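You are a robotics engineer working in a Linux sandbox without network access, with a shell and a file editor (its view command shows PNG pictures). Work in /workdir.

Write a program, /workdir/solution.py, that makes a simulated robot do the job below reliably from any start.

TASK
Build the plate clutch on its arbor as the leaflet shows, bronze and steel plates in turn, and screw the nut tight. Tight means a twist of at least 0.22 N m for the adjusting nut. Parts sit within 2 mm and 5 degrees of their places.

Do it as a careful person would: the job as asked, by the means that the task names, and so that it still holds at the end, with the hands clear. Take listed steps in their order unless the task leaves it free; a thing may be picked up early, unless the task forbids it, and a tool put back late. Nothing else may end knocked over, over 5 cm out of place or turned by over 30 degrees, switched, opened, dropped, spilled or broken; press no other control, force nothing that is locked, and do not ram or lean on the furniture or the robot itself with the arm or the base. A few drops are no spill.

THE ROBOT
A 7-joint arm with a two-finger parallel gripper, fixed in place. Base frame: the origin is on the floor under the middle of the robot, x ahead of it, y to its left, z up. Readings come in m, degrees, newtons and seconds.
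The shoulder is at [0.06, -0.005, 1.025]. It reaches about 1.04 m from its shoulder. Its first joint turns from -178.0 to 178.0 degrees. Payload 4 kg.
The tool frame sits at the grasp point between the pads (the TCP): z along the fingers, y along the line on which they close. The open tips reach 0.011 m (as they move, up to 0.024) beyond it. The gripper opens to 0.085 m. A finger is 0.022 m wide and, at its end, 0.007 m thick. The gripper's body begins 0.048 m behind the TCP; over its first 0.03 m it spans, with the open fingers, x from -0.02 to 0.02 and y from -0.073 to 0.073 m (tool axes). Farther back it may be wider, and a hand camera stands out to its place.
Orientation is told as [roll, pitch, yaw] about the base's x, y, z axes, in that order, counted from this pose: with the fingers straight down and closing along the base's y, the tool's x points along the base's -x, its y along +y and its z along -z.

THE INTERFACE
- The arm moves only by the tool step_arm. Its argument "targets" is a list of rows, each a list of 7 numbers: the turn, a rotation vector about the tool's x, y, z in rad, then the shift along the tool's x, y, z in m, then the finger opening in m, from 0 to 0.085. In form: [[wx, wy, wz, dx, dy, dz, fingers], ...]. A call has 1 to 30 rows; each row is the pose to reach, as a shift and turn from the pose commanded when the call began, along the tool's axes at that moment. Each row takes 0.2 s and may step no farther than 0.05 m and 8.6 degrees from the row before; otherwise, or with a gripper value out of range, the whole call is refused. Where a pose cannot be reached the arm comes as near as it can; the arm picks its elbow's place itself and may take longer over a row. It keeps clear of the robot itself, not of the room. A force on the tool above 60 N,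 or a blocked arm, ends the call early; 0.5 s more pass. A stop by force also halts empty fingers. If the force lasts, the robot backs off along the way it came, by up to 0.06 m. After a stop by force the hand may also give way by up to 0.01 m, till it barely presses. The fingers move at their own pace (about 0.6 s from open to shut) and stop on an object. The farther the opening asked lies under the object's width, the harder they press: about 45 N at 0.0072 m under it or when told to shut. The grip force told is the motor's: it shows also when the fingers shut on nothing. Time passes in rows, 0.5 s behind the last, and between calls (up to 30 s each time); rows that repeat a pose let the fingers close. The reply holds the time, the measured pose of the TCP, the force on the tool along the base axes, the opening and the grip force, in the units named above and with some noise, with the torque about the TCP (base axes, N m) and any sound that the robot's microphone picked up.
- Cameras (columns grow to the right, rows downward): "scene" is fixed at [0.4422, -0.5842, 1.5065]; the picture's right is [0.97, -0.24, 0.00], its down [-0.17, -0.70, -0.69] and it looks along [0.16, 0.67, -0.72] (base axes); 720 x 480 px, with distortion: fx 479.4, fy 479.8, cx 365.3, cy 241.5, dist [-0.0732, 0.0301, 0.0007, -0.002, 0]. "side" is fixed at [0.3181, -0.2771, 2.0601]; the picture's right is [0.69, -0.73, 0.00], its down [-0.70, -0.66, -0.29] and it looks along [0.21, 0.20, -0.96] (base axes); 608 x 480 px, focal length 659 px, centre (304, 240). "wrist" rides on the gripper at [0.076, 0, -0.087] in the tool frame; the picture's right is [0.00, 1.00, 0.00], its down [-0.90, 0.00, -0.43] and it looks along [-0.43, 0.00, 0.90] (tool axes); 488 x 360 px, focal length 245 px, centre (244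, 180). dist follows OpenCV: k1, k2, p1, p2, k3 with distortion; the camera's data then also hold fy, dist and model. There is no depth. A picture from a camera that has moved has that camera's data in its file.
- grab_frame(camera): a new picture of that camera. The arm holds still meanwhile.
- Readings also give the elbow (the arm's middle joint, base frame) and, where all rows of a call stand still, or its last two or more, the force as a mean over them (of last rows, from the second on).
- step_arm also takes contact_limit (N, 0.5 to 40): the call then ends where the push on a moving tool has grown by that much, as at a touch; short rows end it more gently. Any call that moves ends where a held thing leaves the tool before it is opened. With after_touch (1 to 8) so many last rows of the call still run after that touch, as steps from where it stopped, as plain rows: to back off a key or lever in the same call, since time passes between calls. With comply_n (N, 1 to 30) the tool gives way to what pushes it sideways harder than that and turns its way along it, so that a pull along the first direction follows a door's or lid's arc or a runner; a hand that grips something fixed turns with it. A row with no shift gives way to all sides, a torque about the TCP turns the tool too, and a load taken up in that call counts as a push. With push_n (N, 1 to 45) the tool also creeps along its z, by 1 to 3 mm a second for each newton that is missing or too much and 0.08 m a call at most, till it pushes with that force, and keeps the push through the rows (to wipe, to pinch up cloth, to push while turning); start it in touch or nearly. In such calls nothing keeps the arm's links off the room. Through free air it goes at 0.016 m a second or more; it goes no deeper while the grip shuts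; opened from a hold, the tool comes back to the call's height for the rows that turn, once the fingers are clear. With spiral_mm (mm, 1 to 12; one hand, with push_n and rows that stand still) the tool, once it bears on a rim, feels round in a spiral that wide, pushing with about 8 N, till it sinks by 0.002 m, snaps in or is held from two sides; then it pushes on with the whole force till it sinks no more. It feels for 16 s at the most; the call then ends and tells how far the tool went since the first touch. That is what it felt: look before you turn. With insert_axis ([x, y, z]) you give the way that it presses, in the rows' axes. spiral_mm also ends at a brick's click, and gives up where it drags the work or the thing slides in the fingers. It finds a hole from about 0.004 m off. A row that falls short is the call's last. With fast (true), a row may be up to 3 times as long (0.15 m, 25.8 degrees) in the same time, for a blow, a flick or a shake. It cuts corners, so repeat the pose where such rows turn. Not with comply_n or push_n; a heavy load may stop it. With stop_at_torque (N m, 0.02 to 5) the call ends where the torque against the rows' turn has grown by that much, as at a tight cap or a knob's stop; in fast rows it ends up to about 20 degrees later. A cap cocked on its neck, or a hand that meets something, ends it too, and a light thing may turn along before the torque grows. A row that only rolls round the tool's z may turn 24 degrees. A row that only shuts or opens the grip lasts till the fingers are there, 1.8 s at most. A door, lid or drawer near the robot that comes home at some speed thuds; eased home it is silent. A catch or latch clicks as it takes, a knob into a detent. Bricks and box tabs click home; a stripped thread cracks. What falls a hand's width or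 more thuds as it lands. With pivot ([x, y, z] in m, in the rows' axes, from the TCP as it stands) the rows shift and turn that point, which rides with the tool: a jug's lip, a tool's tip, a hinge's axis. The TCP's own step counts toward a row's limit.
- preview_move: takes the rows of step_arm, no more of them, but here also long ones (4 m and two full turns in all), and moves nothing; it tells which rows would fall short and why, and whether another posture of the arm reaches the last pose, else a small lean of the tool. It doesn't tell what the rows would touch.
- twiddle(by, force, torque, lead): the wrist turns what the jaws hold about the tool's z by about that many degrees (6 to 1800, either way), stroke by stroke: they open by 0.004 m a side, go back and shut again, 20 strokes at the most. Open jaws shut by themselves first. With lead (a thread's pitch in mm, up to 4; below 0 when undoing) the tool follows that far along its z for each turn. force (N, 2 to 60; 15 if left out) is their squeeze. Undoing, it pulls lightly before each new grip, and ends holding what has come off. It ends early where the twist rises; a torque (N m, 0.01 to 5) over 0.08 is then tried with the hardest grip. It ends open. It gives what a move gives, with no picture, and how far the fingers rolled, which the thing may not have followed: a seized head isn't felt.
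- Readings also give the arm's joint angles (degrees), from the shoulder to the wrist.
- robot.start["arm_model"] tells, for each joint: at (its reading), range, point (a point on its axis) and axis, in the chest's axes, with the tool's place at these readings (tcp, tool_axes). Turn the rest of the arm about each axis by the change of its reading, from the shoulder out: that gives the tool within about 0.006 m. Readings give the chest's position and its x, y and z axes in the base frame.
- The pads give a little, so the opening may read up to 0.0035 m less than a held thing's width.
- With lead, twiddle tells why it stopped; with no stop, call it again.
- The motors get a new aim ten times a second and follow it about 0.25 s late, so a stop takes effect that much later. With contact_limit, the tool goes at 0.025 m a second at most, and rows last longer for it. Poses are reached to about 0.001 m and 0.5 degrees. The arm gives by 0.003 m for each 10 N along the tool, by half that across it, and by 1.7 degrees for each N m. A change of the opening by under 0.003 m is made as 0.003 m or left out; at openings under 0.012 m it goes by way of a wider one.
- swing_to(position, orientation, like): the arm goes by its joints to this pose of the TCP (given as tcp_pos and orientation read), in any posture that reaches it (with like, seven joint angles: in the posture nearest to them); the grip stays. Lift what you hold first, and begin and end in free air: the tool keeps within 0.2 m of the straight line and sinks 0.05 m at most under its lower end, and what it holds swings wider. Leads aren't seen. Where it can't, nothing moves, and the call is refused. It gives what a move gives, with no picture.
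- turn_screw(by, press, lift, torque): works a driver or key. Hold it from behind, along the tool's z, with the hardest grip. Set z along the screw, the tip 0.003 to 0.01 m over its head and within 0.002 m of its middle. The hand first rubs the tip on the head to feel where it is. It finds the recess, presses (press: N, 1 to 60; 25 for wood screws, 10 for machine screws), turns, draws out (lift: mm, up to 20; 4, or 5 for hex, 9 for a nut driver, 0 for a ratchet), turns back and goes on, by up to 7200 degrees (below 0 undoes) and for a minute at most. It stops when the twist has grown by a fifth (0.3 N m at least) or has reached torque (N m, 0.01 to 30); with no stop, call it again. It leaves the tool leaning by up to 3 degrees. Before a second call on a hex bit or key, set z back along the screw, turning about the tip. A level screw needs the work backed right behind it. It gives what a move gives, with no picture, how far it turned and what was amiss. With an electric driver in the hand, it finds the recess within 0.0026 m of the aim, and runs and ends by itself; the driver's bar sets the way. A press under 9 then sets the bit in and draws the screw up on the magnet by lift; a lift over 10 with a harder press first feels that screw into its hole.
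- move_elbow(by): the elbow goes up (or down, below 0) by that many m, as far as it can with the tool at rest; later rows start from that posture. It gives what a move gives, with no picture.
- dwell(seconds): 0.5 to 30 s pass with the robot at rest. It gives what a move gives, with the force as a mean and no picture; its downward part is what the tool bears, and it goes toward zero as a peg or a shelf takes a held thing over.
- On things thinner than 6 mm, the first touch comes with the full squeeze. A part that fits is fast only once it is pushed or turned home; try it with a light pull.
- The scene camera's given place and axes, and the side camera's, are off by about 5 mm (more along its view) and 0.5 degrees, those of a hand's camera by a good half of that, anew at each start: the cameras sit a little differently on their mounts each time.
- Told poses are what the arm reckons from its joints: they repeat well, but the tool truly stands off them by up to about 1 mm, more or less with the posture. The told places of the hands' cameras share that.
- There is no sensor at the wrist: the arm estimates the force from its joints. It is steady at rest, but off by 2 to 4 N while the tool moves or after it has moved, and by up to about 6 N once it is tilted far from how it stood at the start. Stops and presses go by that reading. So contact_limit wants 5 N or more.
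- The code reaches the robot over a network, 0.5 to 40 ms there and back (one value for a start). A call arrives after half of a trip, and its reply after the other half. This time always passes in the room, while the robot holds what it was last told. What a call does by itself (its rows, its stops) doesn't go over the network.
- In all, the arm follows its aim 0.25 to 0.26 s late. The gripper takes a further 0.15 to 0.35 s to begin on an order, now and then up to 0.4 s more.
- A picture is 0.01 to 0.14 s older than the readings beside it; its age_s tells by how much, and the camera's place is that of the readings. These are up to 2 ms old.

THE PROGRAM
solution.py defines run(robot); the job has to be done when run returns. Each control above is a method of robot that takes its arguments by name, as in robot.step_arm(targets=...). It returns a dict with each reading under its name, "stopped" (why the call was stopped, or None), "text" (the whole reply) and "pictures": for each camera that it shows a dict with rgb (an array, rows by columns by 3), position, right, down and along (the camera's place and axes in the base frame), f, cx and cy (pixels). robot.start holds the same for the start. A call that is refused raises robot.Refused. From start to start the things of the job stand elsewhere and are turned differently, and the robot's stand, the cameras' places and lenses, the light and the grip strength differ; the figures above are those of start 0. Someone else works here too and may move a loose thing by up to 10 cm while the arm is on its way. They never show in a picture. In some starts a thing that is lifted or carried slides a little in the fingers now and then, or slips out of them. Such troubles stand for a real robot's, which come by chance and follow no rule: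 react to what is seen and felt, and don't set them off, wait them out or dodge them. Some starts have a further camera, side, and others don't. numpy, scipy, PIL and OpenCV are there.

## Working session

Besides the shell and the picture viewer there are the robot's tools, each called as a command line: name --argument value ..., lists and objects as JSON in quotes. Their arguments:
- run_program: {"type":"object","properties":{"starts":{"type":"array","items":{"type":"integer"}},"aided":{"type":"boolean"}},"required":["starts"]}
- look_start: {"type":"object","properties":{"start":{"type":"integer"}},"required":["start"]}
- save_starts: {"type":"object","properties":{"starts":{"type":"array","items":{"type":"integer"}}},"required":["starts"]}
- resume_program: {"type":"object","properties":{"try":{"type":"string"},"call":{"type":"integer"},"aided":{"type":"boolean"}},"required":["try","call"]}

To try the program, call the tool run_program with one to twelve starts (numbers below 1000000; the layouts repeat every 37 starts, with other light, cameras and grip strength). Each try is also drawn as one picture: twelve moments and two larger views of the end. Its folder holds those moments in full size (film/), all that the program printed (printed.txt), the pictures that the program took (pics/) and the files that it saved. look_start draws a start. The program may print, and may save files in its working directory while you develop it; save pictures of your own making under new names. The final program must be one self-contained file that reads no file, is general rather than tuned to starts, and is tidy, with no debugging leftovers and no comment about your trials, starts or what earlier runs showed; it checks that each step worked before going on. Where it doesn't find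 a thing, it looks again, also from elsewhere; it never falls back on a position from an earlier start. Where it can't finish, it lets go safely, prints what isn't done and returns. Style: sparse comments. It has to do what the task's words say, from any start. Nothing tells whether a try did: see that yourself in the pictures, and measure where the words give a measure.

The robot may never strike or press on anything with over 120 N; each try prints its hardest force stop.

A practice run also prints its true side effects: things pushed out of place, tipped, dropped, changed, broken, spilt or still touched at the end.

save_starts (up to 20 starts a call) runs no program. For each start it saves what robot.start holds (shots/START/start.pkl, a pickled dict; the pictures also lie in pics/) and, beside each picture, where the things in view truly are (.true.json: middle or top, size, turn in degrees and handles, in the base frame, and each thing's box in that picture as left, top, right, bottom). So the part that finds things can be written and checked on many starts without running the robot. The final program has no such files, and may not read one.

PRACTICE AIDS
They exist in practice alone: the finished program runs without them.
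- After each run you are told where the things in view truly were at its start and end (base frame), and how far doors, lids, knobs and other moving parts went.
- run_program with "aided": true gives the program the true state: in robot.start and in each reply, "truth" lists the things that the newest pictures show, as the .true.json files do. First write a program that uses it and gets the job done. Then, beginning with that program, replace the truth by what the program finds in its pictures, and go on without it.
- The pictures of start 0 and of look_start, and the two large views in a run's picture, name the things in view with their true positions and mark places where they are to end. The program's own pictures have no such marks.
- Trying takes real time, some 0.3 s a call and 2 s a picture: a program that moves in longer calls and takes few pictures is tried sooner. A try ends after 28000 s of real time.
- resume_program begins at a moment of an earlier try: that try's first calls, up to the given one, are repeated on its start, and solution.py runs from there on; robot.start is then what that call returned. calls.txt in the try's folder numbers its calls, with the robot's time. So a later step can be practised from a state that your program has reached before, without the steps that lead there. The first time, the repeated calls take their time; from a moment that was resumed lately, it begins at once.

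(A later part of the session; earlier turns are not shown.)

resume_program --try "025_start22" --call 380 --aided true

```text
start 22: the program ran to its end; ended at 458 s after 39 calls; force stops 0; side effects: clutch nut is still touched; picture: runs/028_start22/film.png
truly, at the start (base frame, m): clutch washer middle [0.488, 0.28, 0.761], turned -90.0 degrees; clutch drum middle [0.463, 0.193, 0.762], turned -38.0 degrees; clutch hub middle [0.651, -0.065, 0.756], turned -10.0 degrees; bronze clutch plate middle [0.58, 0.3, 0.761], turned -90.0 degrees; steel clutch plate middle [0.58, -0.19, 0.761], turned -73.0 degrees; bronze clutch plate middle [0.58, 0.208, 0.761], turned -68.0 degrees; steel clutch plate middle [0.58, -0.275, 0.761], turned -39.0 degrees; bronze clutch plate middle [0.672, 0.3, 0.761], turned -46.0 degrees; steel clutch plate middle [0.67, -0.19, 0.761], turned -5.0 degrees; bronze clutch plate middle [0.672, 0.208, 0.761], turned -24.0 degrees; pressure plate middle [0.735, -0.238, 0.745], turned 173.0 degrees; thrust collar middle [0.67, -0.275, 0.761], turned -90.0 degrees; adjusting nut middle [0.542, -0.117, 0.747], turned -169.0 degrees
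truly, at the end (base frame, m): clutch drum middle [0.625, 0.01, 0.788], turned -1.0 degrees; bronze clutch plate middle [0.626, 0.009, 0.788], turned -90.0 degrees; bronze clutch plate middle [0.626, 0.01, 0.78], turned -90.0 degrees; bronze clutch plate middle [0.625, 0.009, 0.804], turned -90.0 degrees; bronze clutch plate middle [0.625, 0.01, 0.796], turned -90.0 degrees; pressure plate middle [0.625, 0.01, 0.811], turned 150.0 degrees; thrust collar middle [0.625, 0.01, 0.819], turned -90.0 degrees; adjusting nut middle [0.625, 0.01, 0.834], turned 0.0 degrees; clutch leaflet middle [0.88, 0.076, 0.873], turned -82.0 degrees
 0.1 [0.3, 0.8, -3.0] [-0.15, -0.17, 0.07] 0.0339 stopped in row 3: the force on the tool changed by as much as was asked; the commanded pose now lies on the row's line, as far along as the tool got [([0.625, 0.01, 0.836], -169.0, 0)] []
turn [624.2  10.1 856.6] -38 0.5 [-0.1, 1.4, 0.0] [-0.16, 0.0, 0.02] 0.0339 None [([0.625, 0.01, 0.837], 152.0, 2)] []
turn [624.5  10.6 856.3] -76 0.1 [-0.2, 1.3, -0.7] [-0.17, -0.03, 0.11] 0.0339 None [([0.625, 0.01, 0.837], 114.0, 2)] []
turn [624.9  11.  856.8] -115 0.1 [1.1, 1.5, -0.6] [-0.12, -0.27, 0.15] 0.0336 None [([0.625, 0.01, 0.837], 76.0, 1)] []
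turn [625.5  10.2 856.8] -152 0.4 [2.7, -0.8, 0.1] [-0.02, -0.28, -0.01] 0.0336 None [([0.625, 0.01, 0.837], 38.0, 1)] []
turn [625.6   9.7 855.6] 170 0.5 [6.4, 0.5, 0.7] [-0.4, 0.1, 0.12] 0.0336 None [([0.625, 0.01, 0.836], 0.0, 0)] []
open [625.6   9.7 855.6] 170 0.5 [0.2, 1.2, 1.6] [-0.26, 0.21, 0.11] 0.042 None [([0.625, 0.01, 0.836], 0.0, 0)] []
back [623.9  10.8 856.1] -130 0.2 [-0.3, 0.6, 0.4] [-0.07, -0.08, 0.08] 0.042 None [([0.625, 0.01, 0.836], 0.0, 0)] []
back [624.3  11.3 855.9] -70 0.3 [-0.7, -0.7, 0.0] [0.03, -0.27, -0.1] 0.042 None [([0.625, 0.01, 0.836], 0.0, 0)] []
back [624.8  10.8 855.6] -10 0.4 [-0.8, 0.7, -1.0] [-0.22, -0.23, 0.03] 0.042 None [([0.625, 0.01, 0.836], 0.0, 0)] []
back [624.1   9.8 855.6] 50 0.3 [-0.7, -0.3, 0.3] [-0.09, 0.01, 0.11] 0.042 None [([0.625, 0.01, 0.836], 0.0, 0)] []
back [623.7  10.3 855.9] 110 0.3 [-1.0, 0.1, 0.6] [0.02, -0.16, 0.1] 0.042 None [([0.625, 0.01, 0.836], 0.0, 0)] []
back [624.2  10.2 855.9] 170 0.3 [-2.0, 0.8, 1.2] [-0.19, -0.2, -0.02] 0.042 None [([0.625, 0.01, 0.836], 0.0, 0)] []
shut [624.2   9.9 855.9] 170 0.2 [-1.7, 0.7, 1.4] [-0.2, -0.11, -0.01] 0.0336 None [([0.625, 0.01, 0.836], 0.0, 0)] []
turn [624.6  10.6 855.4] 110 0.5 [-0.3, -1.0, 1.9] [0.05, -0.26, 0.13] 0.0339 None [([0.625, 0.01, 0.836], -60.0, 0)] []
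turn [625.4  10.8 854.9] 50 0.4 [1.9, -0.3, 0.8] [0.05, -0.24, 0.14] 0.0339 None [([0.625, 0.01, 0.835], -120.0, 0)] []
turn [625.7   9.5 855. ] -10 0.6 [2.2, -0.7, 0.6] [-0.15, -0.18, 0.07] 0.0336 None [([0.625, 0.01, 0.835], 180.0, 0)] []
turn [624.9   9.4 855.3] -70 0.4 [1.5, -3.3, 1.3] [-0.05, -0.26, 0.05] 0.0339 None [([0.625, 0.01, 0.835], 120.0, 0)] []
turn [624.5   9.6 855.1] -130 0.2 [0.3, -1.8, 0.1] [-0.18, -0.23, 0.13] 0.0339 None [([0.625, 0.01, 0.835], 60.0, 0)] []
turn [624.2   9.9 854.8] 170 0.3 [2.1, -1.6, 2.3] [-0.23, -0.2, 0.1] 0.0339 None [([0.625, 0.01, 0.834], 0.0, 0)] []
```

```bash
cd /workdir && ls && cat mk.sh && wc -l src/* && cat src/g_job.py
```

```text
cal.pkl
cal0.py
dev.py
e1.py
e2.py
e3.py
ed.py
geo.py
lg.py
lib0.py
m1.py
m2.py
m3.py
mk.sh
pics
runs
sh.py
shots
show.py
solution.py
src
start0
t1.py
t10.py
t11.py
t12.py
t13.py
t14.pkl
t14.py
t15.py
t16.py
t17.py
t2.py
t3.py
t4.py
t5.py
t6.py
t7.py
t8.py
t9.py
tail_log.py
tail_r.py
tail_survey.py
tail_t.py
v
#!/bin/bash
cd /workdir; cat src/[a-y]_*.py $1 > solution.py
   76 src/a_head.py
  162 src/b_shape.py
  135 src/c_view.py
  180 src/d_find.py
  161 src/e_plan.py
  128 src/f_arm.py
  401 src/g_job.py
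   10 src/h_run.py
 1253 total

# ---------------------------------------------------------------- the job

USUAL_TABLE = 0.74
PEG_SEAT = 19 * MM
PEG_TOP = 25 * MM
PRONG_TOP = 71 * MM
STUD_TOP = 90 * MM
PITCH = 1.5
TURNING_TORQUE = 0.33
SURE_TORQUE = 0.25
PRESS = 45
PRESS_OPENING = 0.02
STROKE_STEP = 4
ON_PEGS = (WASHER, BRONZE, STEEL, COLLAR)
INSIDE_PRONGS = (HUB, STEEL, PRESSURE)
MOST_OFF_CENTRE = {HUB: 3 * MM, STEEL: 4.5 * MM, PRESSURE: 5.5 * MM, NUT: 1.5 * MM}
STACK = [(WASHER, 22), (DRUM, 26), (HUB, 38), (BRONZE, 38), (STEEL, 42), (BRONZE, 46), (STEEL, 50), (BRONZE, 54),
         (STEEL, 58), (BRONZE, 62), (PRESSURE, 66), (COLLAR, 77), (NUT, 81)]


class Job:
    def __init__(self, robot):
        self.robot = robot
        self.arm = Arm(robot)
        self.table = USUAL_TABLE
        self.arbor = self.terrain = self.grip_height = None
        self.parts, self.pegs = [], []
        self.done = 0

    def unfold(self):
        home = Pose(np.array([0.54, 0.0, 1.05]), hand_axes(0))
        try:
            self.arm.take(self.robot.swing_to(position=home.p.tolist(), orientation=[0, 0, 180],
                                              like=[0, 30, 0, 80, 0, 70, 0]))
        except self.robot.Refused:
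            self.arm.move(self.arm.goal.raised(max(0.0, home.p[2] - self.arm.goal.p[2])))
        self.arm.move(home, WIDE_OPEN)

    def find_arbor(self):
        for x, y in [(0.63, 0.03), (0.63, 0.25), (0.63, -0.2), (0.5, 0.0), (0.75, 0.0)]:
            score, guess = spot_arbor(self.arm.look_at(np.array([x, y, USUAL_TABLE]), 0.38), USUAL_TABLE)
            if score > 0.35 and self.measure_arbor(guess):
                return
        raise Trouble("the arbor was not found")

    def measure_arbor(self, guess):
        """Calibrates the camera on the arbor and feels for the height of its stud."""
        arm = self.arm
        score, guess = spot_arbor(arm.look_at(guess.p, 0.28), guess.p[2])
        if score < 0.35:
            return False
        views = []
        for height, heading in [(0.18, 0), (0.125, 90), (0.125, -90), (0.12, 0)]:
            arm.move(Pose(guess.raised(height).p, hand_axes(heading)))
            views.append(arm.look())
        arbor = calibrate(views, guess)
        arm.move(Pose(arbor.raised(0.135).p, hand_axes(0)))
        arm.grip(0.0)
        if not arm.feel_down(0.035, 7):
            raise Trouble("the arbor's stud was not felt")
        table = arm.tool.p[2] - tip_reach(0.0) - STUD_TOP
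        arm.move(arm.goal.raised(0.05))
        self.arbor = calibrate(views, level(*arbor.p[:2], table, arbor.yaw))
        self.table = table
        if min(view.support(ARBOR, self.arbor)[0] for view in views) > 0.35:
            return True
        arm.mount[:] = 0
        return False

    def survey(self, sought=(), shift=0.0):
        """Maps the table and lists the parts; sought kinds are looked for at every height where they could lie."""
        spots = [(-0.08, 0), (-0.08, -0.27), (0.1, -0.27), (0.1, 0), (0.1, 0.25), (-0.08, 0.25)]
        views = [self.arm.look_at(self.arbor.p + (x - shift, y * (1 + 3 * shift) + shift, 0)) for x, y in spots]
        wanted = [(part, PEG_SEAT * (part in ON_PEGS)) for part in dict(STACK)]
        wanted += [(part, height) for part in sought for height in (0.0, BOARD_TOP, PEG_TOP)
                   if (part, height) not in wanted]
        wanted = [(part, self.table + height) for part, height in wanted]
        found = agree(views, [seen for view in views for seen in sweep(view, wanted, self.arbor.p, 0.47 + 2 * shift)])
        found = [seen for seen in found if apart(seen.pose.p, self.arbor.p) > 0.02]
        self.pegs = self.pegs or [seen.pose.p for seen in found if seen.kind in ON_PEGS and seen.score > 0.5]
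        self.terrain = Terrain(views, self.arbor.p)
        for point in self.pegs + [self.arbor.p]:
            self.terrain.flatten(point, 0.075, BOARD_TOP)
        self.parts = [seen for seen in found if self.terrain.surrounds(seen)]
        for seen in self.parts:
            self.terrain.flatten(seen.pose.p, seen.kind.width / 2 + 0.03, BOARD_TOP)
            self.terrain.flatten(seen.pose.p, seen.kind.width / 2 + 3 * MM, 0.0)

    def choose(self, part):
        """The nearest of the clearest sightings of this kind, or None."""
        needed = sum(kind is part for kind, _ in STACK[self.done:])
        stock = [seen for seen in self.parts if seen.kind is part][:needed]
        return min(stock, key=lambda seen: apart(seen.pose.p, SHOULDER), default=None)

    def examine(self, part, near):
        """Measures a part whose height is not known."""
        above = np.array([min(near[0], self.arbor.p[0] + 0.1), near[1], max(near[2], self.table)])
        seen = locate([self.arm.look_at(above + (0, side, 0), 0.24) for side in (-0.07, 0.07)], part, near)
        height = max(0.0, seen.pose.p[2] - self.table)
        rest = min((0.0, BOARD_TOP, PEG_SEAT), key=lambda rest: abs(rest - height))
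        if abs(rest - height) < 3 * MM and seen.pose.tilt < 5:
            seen.pose = level(*seen.pose.p[:2], self.table + rest, seen.pose.yaw)
        return seen if seen.score > 0.3 else None

    def search(self, part, near):
        sought = (HUB, TOPPLED_HUB) if part is HUB else (part,)
        for shift in (0.0, 0.06, 0.12):
            self.survey(sought, shift)
            stock = [seen for seen in self.parts if seen.kind in sought]
            for rough in sorted(stock, key=lambda seen: apart(seen.pose.p, near) - seen.score):
                seen = self.examine(rough.kind, rough.pose.p)
                if seen:
                    return seen
        raise Trouble(f"the {part.name} was not found")

    # ------------------------------------------------------------ handling

    def posts(self):
        """Everything known to stand on the table, as upright cylinders."""
        posts = [(*seen.pose.p[:2], seen.kind.width / 2 + MM, seen.pose.p[2] + seen.kind.height) for seen in self.parts]
        posts += [(*peg[:2], 11 * MM, self.table + PEG_TOP) for peg in self.pegs]
        posts += [(*self.arbor.p[:2], 8 * MM, self.table + STUD_TOP),
                  (*self.arbor.p[:2], 29 * MM, self.table + STACK[self.done][1] * MM)]
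        if DRUM in dict(STACK[:self.done]):
            posts += [(*self.arbor(np.r_[prong, 0])[:2], 5 * MM, self.table + PRONG_TOP)
                      for prong in polygon(4, 26.4 * MM, 45)]
        return np.array(posts)

    def aloft(self, tool, hold=None):
        """That pose of the tool at the height where it clears all the parts."""
        lowest = lowest_tip(tool, 0.04) if hold is None else (tool @ hold.pose).p[2]
        return tool.raised(self.table + CARRY_HEIGHT - lowest)

    def go(self, target, hold=None, **options):
        stop = self.arm.reach(target, **options)
        if hold and not self.arm.holds(hold.kind):
            raise Mishap("it slipped out of the fingers")
        if stop:
            raise Mishap(stop)

    def travel(self, target, hold=None, **options):
        """Crosses the table no farther out than the arbor, which keeps the hand off the leaflet."""
        limit = apart(self.arbor.p, SHOULDER) + 0.08
        for end in (self.arm.goal, target):
            beyond = apart(end.p, SHOULDER) - limit
            if beyond > 0 and apart(self.arm.goal.p, target.p) > 0.1:
                self.go(end.shifted(beyond * unit((SHOULDER - end.p) * (1, 1, 0))), hold, **options)
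        self.go(target, hold, **options)

    def withdraw(self):
        """Lets go of whatever is held and lifts the hand straight up."""
        arm = self.arm
        if arm.fingers == 0:
            arm.grip(arm.reply["opening"] + 9 * MM)
        above = self.aloft(arm.goal)
        if above.p[2] > arm.goal.p[2]:
            arm.move(above, step=0.02)

    def let_go(self):
        """Withdraws, after setting down straight below whatever is still in the fingers."""
        arm = self.arm
        if arm.fingers == 0:
            arm.grip(0.0)
            if arm.reply["opening"] > 3 * MM:
                arm.feel_down(max(0.0, lowest_tip(arm.tool, arm.reply["opening"]) - self.table))
        self.withdraw()

    def pick(self, seen, shunned):
        """Takes the part and lifts it. Returns it as it should sit in the tool's frame."""
        arm, part = self.arm, seen.kind
        self.parts = [other for other in self.parts if not (other.kind is part and overlap(other, seen))]
        on_peg = any(np.linalg.norm(peg - seen.pose.p) < 5 * MM for peg in self.pegs)
        support = self.table + BOARD_TOP if on_peg else seen.pose.p[2]
        grasp, opening = plan_grasp(seen, support, self.terrain, self.posts(), shunned)
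        self.travel(self.aloft(grasp), fingers=WIDE_OPEN)
        seen = settle(arm.look(), part, seen.pose, 12)
        if seen.score < 0.35:
            raise Mishap("it is no longer where it was seen")
        grasp, opening = plan_grasp(seen, support, self.terrain, self.posts(), shunned)
        self.go(self.aloft(grasp), fingers=opening)
        for leg in (grasp.raised(part.height + 8 * MM), grasp):
            if arm.move(leg, step=5 * MM, contact_limit=9) and arm.tool.p[2] > grasp.p[2] + 1.5 * MM:
                shunned.append(heading_of(grasp.R))
                raise Mishap("the fingers met something on the way down")
            arm.align(leg)
        arm.grip(0.0)
        if not arm.holds(part):
            raise Mishap("the fingers missed it")
        hold = Sighting(part, arm.tool.inverse() @ seen.pose, seen.score)
        hold.pose.p[1] -= hold.pose((0, 0, part.grip_height))[1]
        self.go(arm.goal.raised(0.02), hold, step=0.007)
        self.go(self.aloft(arm.goal, hold), hold, step=0.02)
        return hold

    def set_aside(self, hold):
        """Puts the part on a free spot of the table, to be taken with a better grip."""
        place = plan_rest(hold, self.terrain, self.posts(), self.arbor.p)
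        self.travel(self.aloft(place @ hold.pose.inverse(), hold), hold)
        self.arm.feel_down(CARRY_HEIGHT + 6 * MM)
        self.withdraw()
        return Sighting(hold.kind, place, hold.score)

    def check_grip(self, hold):
        seen = fit_in_hand(self.arm.look(), hold.kind, self.arm.tool, hold.pose)
        return seen if seen.score > 0.3 else hold

    # ------------------------------------------------------------ assembling

    def seating(self, hold, height, twist=0.0):
        """The tool's pose that has the held part on the arbor's axis and keyed to it, fingers between the prongs."""
        part = hold.kind
        yaws = self.arbor.yaw + twist + np.arange(0, 360, part.period) if part.period else [-heading_of(hold.pose.R.T)]
        tools = [level(*self.arbor.raised(height).p, yaw) @ hold.pose.inverse() for yaw in yaws]
        return min(tools, key=lambda tool: abs(heading_of(tool.R)) / 10 + self.off_gap(part, tool) + 20 * stretch(tool))

    def off_gap(self, part, tool):
        return abs(wrap(heading_of(tool.R) - self.arbor.yaw, 90)) if part in INSIDE_PRONGS else 0.0

    def awkward(self, hold, seat):
        """Whether the part cannot be put on as it is held."""
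        part, tool = hold.kind, self.seating(hold, CARRY_HEIGHT)
        if tool.tilt > part.most_lean + 2 or stretch(tool) > WRIST_REACH + 0.012:
            return True
        hand = hold.pose.inverse()
        heights = np.array([[part.grip_height], [max(part.grip_height, PRONG_TOP - seat)]])
        finger_line = hand.p + hand.R[:, 2] * (heights - hand.p[2]) / hand.R[2, 2]
        off_centre = abs(finger_line @ hand.R[:, 0] - heights[:, 0] * hand.R[2, 0]).max()
        return off_centre + 0.45 * MM * self.off_gap(part, tool) > MOST_OFF_CENTRE.get(part, np.inf)

    def height_of(self, hold):
        return (self.arm.tool @ hold.pose).p[2] - self.table

    def approach(self, hold, height, twist=0.0):
        """Brings the part down the arbor's axis to that height. Returns why it stopped, or None."""
        self.go(self.seating(hold, CARRY_HEIGHT, twist), hold)
        return self.arm.sink(self.seating(hold, height, twist))

    def lower(self, hold, seat, twist):
        """Feels the part down the arbor. Returns whether it got past its closest fit."""
        arm, part = self.arm, hold.kind
        stuck = self.approach(hold, part.entry + 2 * MM, twist)
        overhang = max(0.0, (arm.tool @ hold.pose).p[2] - lowest_tip(arm.tool, part.width))
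        engaged = max(seat + 2 * MM, part.entry - 6 * MM)
        for search in (False, True)[bool(stuck):]:
            if not arm.holds(part):
                raise Mishap("it slipped out of the fingers")
            if search and self.height_of(hold) > engaged:
                arm.feel_around()
            if self.height_of(hold) > seat + overhang + MM:
                arm.feel_down(self.height_of(hold) - seat - overhang / 2 + 2 * MM)
        return self.height_of(hold) < max(engaged, seat + overhang + MM)

    def put_on(self, hold, seat):
        """Puts the held part on the arbor. Returns None then, or else the part as it was set aside."""
        if hold.kind is TOPPLED_HUB:
            return self.set_aside(righted(hold) if hold.pose.tilt > RIGHTING_LEANS[0] - 7 else hold)
        for twist in (0, 0, 2.5, -2.5):
            if self.awkward(hold, seat):
                break
            self.travel(self.seating(hold, CARRY_HEIGHT), hold)
            hold = self.check_grip(hold)
            if self.awkward(hold, seat):
                break
            if self.start_nut(hold) if hold.kind is NUT else self.lower(hold, seat, twist):
                self.withdraw()
                return None
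            self.go(self.aloft(self.arm.goal, hold), hold, step=0.01)
        return self.set_aside(hold)

    def inspect(self, part, seat):
        """The part as it sits on the arbor, or None."""
        self.arm.move(Pose(self.arbor.raised(0.125).p, hand_axes(0)), WIDE_OPEN)
        place = self.arbor.raised(seat)
        seen = settle(self.arm.look(), part, place, 1, [0])
        if seen.score > 0.25 and self.seated(seen, seat):
            return seen
        seen = self.examine(part, self.arbor.raised(max(seat, part.entry - 0.01)).p)
        return seen if seen and seen.pose.p[2] > place.p[2] - 2.5 * MM else None

    def seated(self, seen, seat):
        error = self.arbor.raised(seat).inverse() @ seen.pose
        return (np.linalg.norm(error.p[:2]) < 2 * MM and error.p[2] < 2 * MM and error.tilt < 5
                and (not seen.kind.period or abs(wrap(error.yaw, seen.kind.period)) < 5))

    def install(self, part, seat):
        """Brings a part of this kind to its seat, taking it anew as often as is needed."""
        seen, near, shunned = self.choose(part), self.arbor.p, []
        for _ in range(8):
            seen = seen or self.search(part, near)
            try:
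                seen = self.put_on(self.pick(seen, shunned), seat)
                near = self.arm.tool.p
            except (Mishap, self.robot.Refused) as mishap:
                print(f"{part.name}: {mishap}")
                seen, near = None, self.arm.tool.p
                self.let_go()
            if seen is None and apart(near, self.arbor.p) < 0.05:
                seen = self.inspect(part, seat)
                if seen and (part is NUT or self.seated(seen, seat)):
                    return
        raise Trouble(f"the {part.name} could not be put on")

    # ------------------------------------------------------------ the nut

    def start_nut(self, hold):
        """Sets the nut on the stud and turns it onto the thread. Returns whether it met the stud."""
        arm = self.arm
        if not (self.approach(hold, STUD_TOP + 2 * MM) or arm.feel_down(0.014, 8)) or not arm.holds(NUT):
            return False
        self.grip_height = arm.tool.p[2] - self.height_of(hold)
        self.twiddle(720)
        self.run_down()
        return True

    def twiddle(self, by):
        arm = self.arm
        stop = arm.take(self.robot.twiddle(by=by, force=15, torque=TURNING_TORQUE, lead=PITCH * np.sign(by)))["stopped"]
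        arm.fingers = arm.reply["opening"]
        return stop

    def run_down(self):
        arm = self.arm
        for _ in range(6):
            arm.align(Pose(np.r_[self.arbor.p[:2], arm.tool.p[2]], hand_axes(heading_of(arm.goal.R))))
            if self.twiddle(1800):
                return

    def idle_twist(self):
        """What the wrist reads while it turns in free air."""
        arm, twists = self.arm, []
        arm.reach(Pose(self.arbor.raised(0.135).p, hand_axes(70)), PRESS_OPENING)
        for _ in range(12):
            arm.move(arm.goal @ level(0, 0, 0, STROKE_STEP))
            twists.append(arm.reply["moment"][2])
        return np.mean(twists)

    def press_by(self, shift, angle=0.0):
        """Shifts the aim of the pressing hand, but not so far from the hand that the arm counts as blocked."""
        arm = self.arm
        lead = arm.goal.p + shift - arm.tool.p
        lead *= min(1.0, 0.031 / np.linalg.norm(lead))
        return arm.move(Pose(arm.tool.p + lead, arm.goal.R @ turn("z", angle)), step=4 * MM)

    def press_and_turn(self):
        """Presses the fingertips on the nut and turns, which gives more twist than a weak grip can.

        Returns the height of the nut and the twists that it bore.
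        """
        arm = self.arm
        above = Pose(self.arbor.raised(0.135).p, hand_axes(20))
        arm.reach(above, PRESS_OPENING)
        rest = arm.force
        if not (arm.sink(above.raised(-0.012)) or arm.feel_down(0.01, 8)):
            return np.inf, []
        height = lowest_tip(arm.tool, PRESS_OPENING) - NUT.height - self.table
        for _ in range(5):
            excess = arm.force - rest - PRESS * UP
            if abs(excess).max() < 3 or self.press_by(0.5 * MM * excess):
                break
        twists = []
        while len(twists) < 8 and arm.force[2] - rest[2] > PRESS / 2 and apart(arm.tool.p, above.p) < 3 * MM:
            shift = np.r_[(above.p - arm.tool.p)[:2], 0.4 * MM * (arm.force[2] - rest[2] - PRESS)]
            if self.press_by(shift, STROKE_STEP):
                break
            twists.append(arm.reply["moment"][2])
        for _ in range(3):
            if not arm.move(Pose(np.r_[arm.tool.p[:2], above.p[2]], arm.tool.R), step=8 * MM):
                break
        return height, twists[1:]

    def tighten(self, seat):
        arm, twists = self.arm, []
        idle = self.idle_twist()
        for _ in range(10):
            height, stroke = self.press_and_turn()
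            twists += stroke
            twist = np.mean(twists[-12:]) - idle if len(twists) >= 12 else None
            if height > seat + 1.5 * MM or twist is not None and twist < SURE_TORQUE / 2:
                arm.grip(NUT.width + 16 * MM)
                arm.move(Pose(np.r_[self.arbor.p[:2], self.grip_height + min(height, STUD_TOP)], hand_axes(0)), step=0.01)
                self.run_down()
                self.withdraw()
                twists = []
            elif twist is not None and twist > SURE_TORQUE:
                return
        raise Trouble("the nut could not be shown to be tight")

    def build(self):
        self.unfold()
        self.find_arbor()
        self.survey()
        for part, seat in STACK[self.done:]:
            self.install(part, seat * MM)
            if part is NUT:
                self.tighten(seat * MM)
            self.done += 1

    def clear_off(self):
        self.let_go()
        self.arm.move(self.arm.goal.raised(0.05), WIDE_OPEN)
```

```bash
cd /workdir && cat src/a_head.py src/f_arm.py src/h_run.py tail_log.py tail_t.py
```

```text
"""Builds the plate clutch on its arbor and screws the adjusting nut tight."""
from dataclasses import dataclass, field

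import cv2
import numpy as np
from scipy import ndimage
from scipy.spatial.transform import Rotation

MM = 0.001
UP = np.array([0.0, 0.0, 1.0])
HAND_DOWN = np.diag([1.0, -1.0, -1.0])


class Trouble(Exception):
    """The job cannot go on."""


class Mishap(Exception):
    """A part is not where it should be; it has to be looked for and taken anew."""


def unit(v):
    return v / np.maximum(np.linalg.norm(v, axis=-1, keepdims=True), 1e-12)


def turn(axis, degrees):
    return Rotation.from_euler(axis, degrees, degrees=True).as_matrix()


def spin(vector):
    return Rotation.from_rotvec(vector).as_matrix()


def rotation_vector(R):
    return Rotation.from_matrix(R).as_rotvec()


def wrap(angle, period):
    return (angle + period / 2) % period - period / 2


@dataclass
class Pose:
    p: np.ndarray
    R: np.ndarray = field(default_factory=lambda: np.eye(3))

    def __matmul__(self, other):
        return Pose(self(other.p), self.R @ other.R)

    def __call__(self, points):
        return np.asarray(points) @ self.R.T + self.p

    def inverse(self):
        return Pose(-self.R.T @ self.p, self.R.T)

    def shifted(self, by):
        return Pose(self.p + by, self.R)

    def raised(self, by):
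        return self.shifted(by * UP)

    def nudged(self, x):
        return self @ Pose(np.asarray(x[:3]), spin(x[3:6]))

    @property
    def yaw(self):
        return np.degrees(np.arctan2(self.R[1, 0] - self.R[0, 1], self.R[0, 0] + self.R[1, 1]))

    @property
    def tilt(self):
        return np.degrees(np.arccos(min(1.0, abs(self.R[2, 2]))))


def level(x, y, z, yaw=0.0):
    return Pose(np.array([x, y, z], float), turn("z", yaw))


# ---------------------------------------------------------------- the arm

CAMERA_ON_HAND = np.array([0.076, 0.0, -0.087])
WIDE_OPEN = 0.085


class Arm:
    def __init__(self, robot):
        self.robot = robot
        self.mount = np.zeros(6)
        self.fingers = WIDE_OPEN
        self.take(robot.start)

    def take(self, reply):
        """Adopts a reply after which the commanded pose is the measured one."""
        self.reply = reply
        self.goal = self.tool
        return reply

    @property
    def tool(self):
        R = turn("xyz", self.reply["orientation"]) @ np.diag([-1.0, 1.0, -1.0])
        return Pose(np.array(self.reply["tcp_pos"], float), R)

    @property
    def force(self):
        return np.array(self.reply["ft_force"], float)

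    def path_to(self, target, step):
        """Even steps from the commanded pose that turn the wrist the way its joint allows."""
        roll = self.reply["joint angles"][-1]
        first, last = roll + wrap(heading_of(self.goal.R) - roll, 360), heading_of(target.R)
        if abs(wrap(last - first, 360)) < 20:
            last = first + wrap(last - first, 360)
        leaning = turn("z", -first) @ self.goal.R
        bend = rotation_vector(leaning.T @ turn("z", -last) @ target.R)
        angle = abs(last - first) + np.degrees(np.linalg.norm(bend))
        count = int(max(np.linalg.norm(target.p - self.goal.p) / step, angle / 8)) + 1
        return [Pose(self.goal.p + s * (target.p - self.goal.p),
                     turn("z", first + s * (last - first)) @ leaning @ spin(s * bend))
                for s in np.arange(1, count + 1) / count]

    def follow(self, poses, **options):
        """Runs through the poses. Returns why it ended early, or None."""
        while poses:
            count = next((k for k, pose in enumerate(poses[:30])
                          if np.linalg.norm(rotation_vector(self.goal.R.T @ pose.R)) > 2.6), 30)
            now, poses = poses[:count], poses[count:]
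            steps = [self.goal.inverse() @ pose for pose in now]
            rows = [[*map(float, rotation_vector(s.R)), *map(float, s.p), float(self.fingers)] for s in steps]
            self.reply = self.robot.step_arm(targets=rows, **options)
            self.goal = now[-1]
            if self.reply["stopped"] or "out of reach" in self.reply["text"]:
                return self.take(self.reply)["stopped"] or "the arm fell short"
        return None

    def move(self, target, fingers=None, step=0.04, **options):
        if fingers is not None:
            self.fingers = min(fingers, WIDE_OPEN)
        return self.follow(self.path_to(target, step), **options)

    def reach(self, target, fingers=None, step=0.04):
        """A move that ends in free air, where the tool has to arrive."""
        for _ in range(2):
            stop = self.move(target, fingers, step)
            miss = target.inverse() @ self.tool
            if stop or (np.linalg.norm(miss.p) < 4 * MM and np.linalg.norm(rotation_vector(miss.R)) < 0.04):
                return stop
            self.take(self.reply)
        return "the arm fell short"

    def grip(self, fingers):
        return self.move(self.goal, fingers)

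    def trimmed(self, target):
        """The aim that takes away most of what the joints have left over."""
        twist = rotation_vector(target.R @ self.tool.R.T)
        return Pose(self.goal.p + 0.7 * (target.p - self.tool.p), spin(0.6 * twist) @ self.goal.R)

    def align(self, target, tries=2):
        stop = self.move(target, step=0.02)
        for _ in range(tries):
            miss = target.inverse() @ self.tool
            if stop or (abs(miss.p).max() < 0.4 * MM and np.linalg.norm(rotation_vector(miss.R)) < 0.009):
                break
            stop = self.move(self.trimmed(target))
        return stop

    def feel_down(self, depth, limit=9):
        """Goes straight down till something is felt. Returns why it stopped, or None."""
        return self.move(self.goal.raised(-depth), step=4 * MM, contact_limit=limit)

    def sink(self, target):
        """Feels down to the target in ever shorter legs, each of which steers back onto its upright line."""
        for height in MM * np.array([45, 33, 20, 10, 6, 3, 1.2, 0]):
            aim = self.trimmed(target)
            aim.p[2] = target.p[2] + height
            if aim.p[2] < self.goal.p[2]:
                stop = self.move(aim, step=4 * MM, contact_limit=9)
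                if stop:
                    return stop
        return None

    def feel_around(self):
        """Lets the held part search for the hole below it."""
        down = self.goal.R.T @ -UP
        self.take(self.robot.step_arm(targets=[[0, 0, 0, 0, 0, 0, self.fingers]] * 3, push_n=10, spiral_mm=3,
                                      insert_axis=down.tolist()))

    def holds(self, part):
        return abs(self.reply["opening"] - part.width) < 4.5 * MM

    def look(self):
        picture = self.robot.grab_frame(camera="wrist")["pictures"]["wrist"]
        return View(picture, self.mount, [self.tool(solid) for solid in hand_solids(self.reply["opening"])])

    def look_at(self, point, height=0.3):
        """A picture of the point from that far above it, with the hand leaning as its reach requires."""
        for lean in range(12, 60, 3):
            R = hand_axes(0.7 * bearing(point), lean)
            sight = R @ turn("y", -16) @ UP
            tool = Pose(point + sight * height / sight[2] - R @ CAMERA_ON_HAND, R)
            if stretch(tool) < WRIST_REACH - 0.01:
                break
        self.reach(tool, WIDE_OPEN)
        return self.look()



def run(robot):
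    job = Job(robot)
    try:
        job.build()
        print("The clutch is built and its nut is tight.")
    except (Trouble, robot.Refused) as trouble:
        print(f"Stopped: {trouble}. Not done: {', '.join(part.name for part, _ in STACK[job.done:])}.")
    job.clear_off()


_run = run
def run(robot):
    import pickle, traceback, time
    log = open('log.txt', 'w'); pics = []; calls = []; T = [None]
    TN = {'clutch washer':WASHER,'clutch drum':DRUM,'clutch hub':HUB,'bronze clutch plate':BRONZE,'steel clutch plate':STEEL,'pressure plate':PRESSURE,'thrust collar':COLLAR,'adjusting nut':NUT}
    def L(*a): print(*a, file=log, flush=True)
    def r1(v): return np.round(np.array(v, float), 1).tolist()
    def lk(self):
        r = self.robot.grab_frame(camera='wrist'); p = dict(r['pictures']['wrist']); T[0] = r.get('truth')
        pics.append(dict(pictures={'wrist': p}, truth=r.get('truth'), state={k: self.reply[k] for k in ('tcp_pos', 'orientation', 'opening', 'clock')}))
        return View(p, self.mount, [self.tool(s) for s in hand_solids(self.reply['opening'])])
    Arm.look = lk
    def err(part, pose):
        c = pose((0, 0, part.height / 2)); best = None
        for t in T[0] or []:
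            if TN.get(t['name']) is part:
                d = c - t['centre']
                if best is None or np.linalg.norm(d) < np.linalg.norm(best[0]): best = d, t
        if best is None: return ''
        return 'err %s yaw %.1f tilt %.1f/%s' % (r1(best[0] * 1000), wrap(pose.yaw - best[1]['yaw'] + 90, part.period) if part.period else 0, pose.tilt, best[1].get('tilt'))
    def st(arm):
        r = arm.reply
        return 't%.0f p%s h%.0f l%.0f F%s o%.1f' % (r['clock'], r1(np.array(r['tcp_pos']) * 1000), heading_of(arm.tool.R), arm.tool.tilt, r1(r['ft_force']), r['opening'] * 1000)
    def patch(cls, name, after):
        f = getattr(cls, name)
        def g(self, *a, **k):
            try: out = f(self, *a, **k)
            except Mishap as m:
                L('  MISHAP in', name, m, st(self.arm if cls is Job else self)); raise
            calls.append((name, len(pics))); after(self, out, *a, **k); return out
        setattr(cls, name, g)
    J = []
    patch(Job, 'survey', lambda j, o, *a: (J.append(j), L('survey', len(pics), j.table, r1(j.arbor.p * 1000), round(j.arbor.yaw, 1), [(s.kind.name[:3], round(float(s.score), 2)) for s in j.parts])))
    patch(Job, 'pick', lambda j, o, *a: L(o.kind.name, '#%d' % (len(pics) - 1), 'score %.2f' % o.score, 'grip', j.arm.reply['gripper_force'], st(j.arm)))
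    def cg(j, o, hold):
        pics[-1]['hold'] = (o.kind.name, hold.pose.p, hold.pose.R)
        L('  grip #%d score %.2f' % (len(pics) - 1, o.score), 'KEPT' if o is hold else '', 'moved', r1((o.pose.p - hold.pose.p) * 1000), r1(np.degrees(rotation_vector(o.pose.R @ hold.pose.R.T))), err(o.kind, j.arm.tool @ o.pose))
    patch(Job, 'check_grip', cg)
    patch(Job, 'lower', lambda j, o, hold, seat, tw: L('  lower', o, 'h %.1f seat %.0f' % (j.height_of(hold) * 1000, seat * 1000), st(j.arm)))
    patch(Arm, 'feel_around', lambda a, o: L('  SPIRAL', a.reply['stopped'], st(a)))
    patch(Job, 'set_aside', lambda j, o, h: L('  ASIDE', r1(o.pose.p * 1000)))
    patch(Job, 'examine', lambda j, o, p, n: L('  EXAMINE #%d' % (len(pics) - 1), o and (round(o.score, 2), r1(o.pose.p * 1000), err(p, o.pose))))
    def ins(j, o, p, s):
        pics[-1]['inspect'] = (p.name, s)
        L('  inspect #%d' % (len(pics) - 1), o and (round(float(o.score), 2), r1((o.pose.p - j.arbor.raised(s).p) * 1000), round(float(wrap(o.pose.yaw, p.period or 1)), 1), err(p, o.pose)))
    patch(Job, 'inspect', ins)
    patch(Job, 'twiddle', lambda j, o, by: L('  twiddle', j.arm.reply['fingers rolled'], o, st(j.arm)))
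    def nutyaw(j):
        r = j.robot.grab_frame(camera='scene') if T[0] else {}
        return [t['yaw'] for t in r.get('truth') or [] if t['name'] == 'adjusting nut']
    patch(Job, 'press_and_turn', lambda j, o: L('  press h %.1f twist %.2fx%d' % (o[0] * 1000, np.mean(o[1] or [0]), len(o[1])), 'yaw', nutyaw(j), st(j.arm)))
    patch(Job, 'idle_twist', lambda j, o: L('  idle %.2f' % o, nutyaw(j)))
    patch(Job, 'press_by', lambda j, o, *k: L('      by', o and o[:40], r1((j.arm.goal.p - j.arm.tool.p) * 1000), j.arm.reply['moment'][2], st(j.arm)))
    patch(Arm, 'sink', lambda a, o, t: L('    sink', bool(o), r1((a.tool.p - t.p) * 1000), r1(np.degrees(rotation_vector(a.tool.R @ t.R.T)))))
    ins0 = Job.install
    def install(self, part, seat):
        L('INSTALL', part.name); return ins0(self, part, seat)
    Job.install = install
    fo = Arm.follow
    STD = ('clock', 'tcp_pos', 'orientation', 'ft_force', 'mean force', 'moment', 'opening', 'gripper_force', 'joint', 'elbow', 'chest', 'stopped', 'truth')
    def follow(self, poses, **k):
        o = fo(self, poses, **k)
        if o: L('    stop:', o[:70], st(self))
        for line in self.reply['text'].splitlines():
            if line.strip() and not line.startswith(STD): L('    text:', line[:150])
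        return o
    Arm.follow = follow
    try: _run(robot)
    except Exception: L(traceback.format_exc()); raise
    finally:
        pickle.dump(dict(pics=pics, calls=calls, mount=J[0].arm.mount if J else None, arbor=(J[0].arbor.p, J[0].arbor.R) if J else None), open('log.pkl', 'wb'))

def run(robot):
    arm = Arm(robot); arm.fingers = 0
    def nut(tag):
        r = robot.grab_frame(camera='wrist'); a = arm.reply
        print(tag, np.round(arm.tool.p*1000,1), round(heading_of(arm.tool.R)), round(arm.tool.tilt,1), a['ft_force'], a['moment'], a['opening'], a['stopped'], [(t['centre'], t['yaw'], t['tilt']) for t in r['truth'] if t['name']=='adjusting nut'], [l for l in a['text'].splitlines() if 'sound' in l or 'hear' in l or 'micro' in l])
    def roll(by, lead=1.5):
        n = int(abs(by)/20)+1
        arm.follow([arm.goal @ level(0, 0, lead*MM*by/360*k/n, by*k/n) for k in range(1, n+1)])
    nut('start')
    for k in range(5):
        roll(38); nut('turn')
    arm.grip(.042); nut('open')
    for k in range(6):
        roll(-60, 0); nut('back')
    arm.grip(.031); nut('shut')
    for k in range(6):
        roll(60); nut('turn')
```

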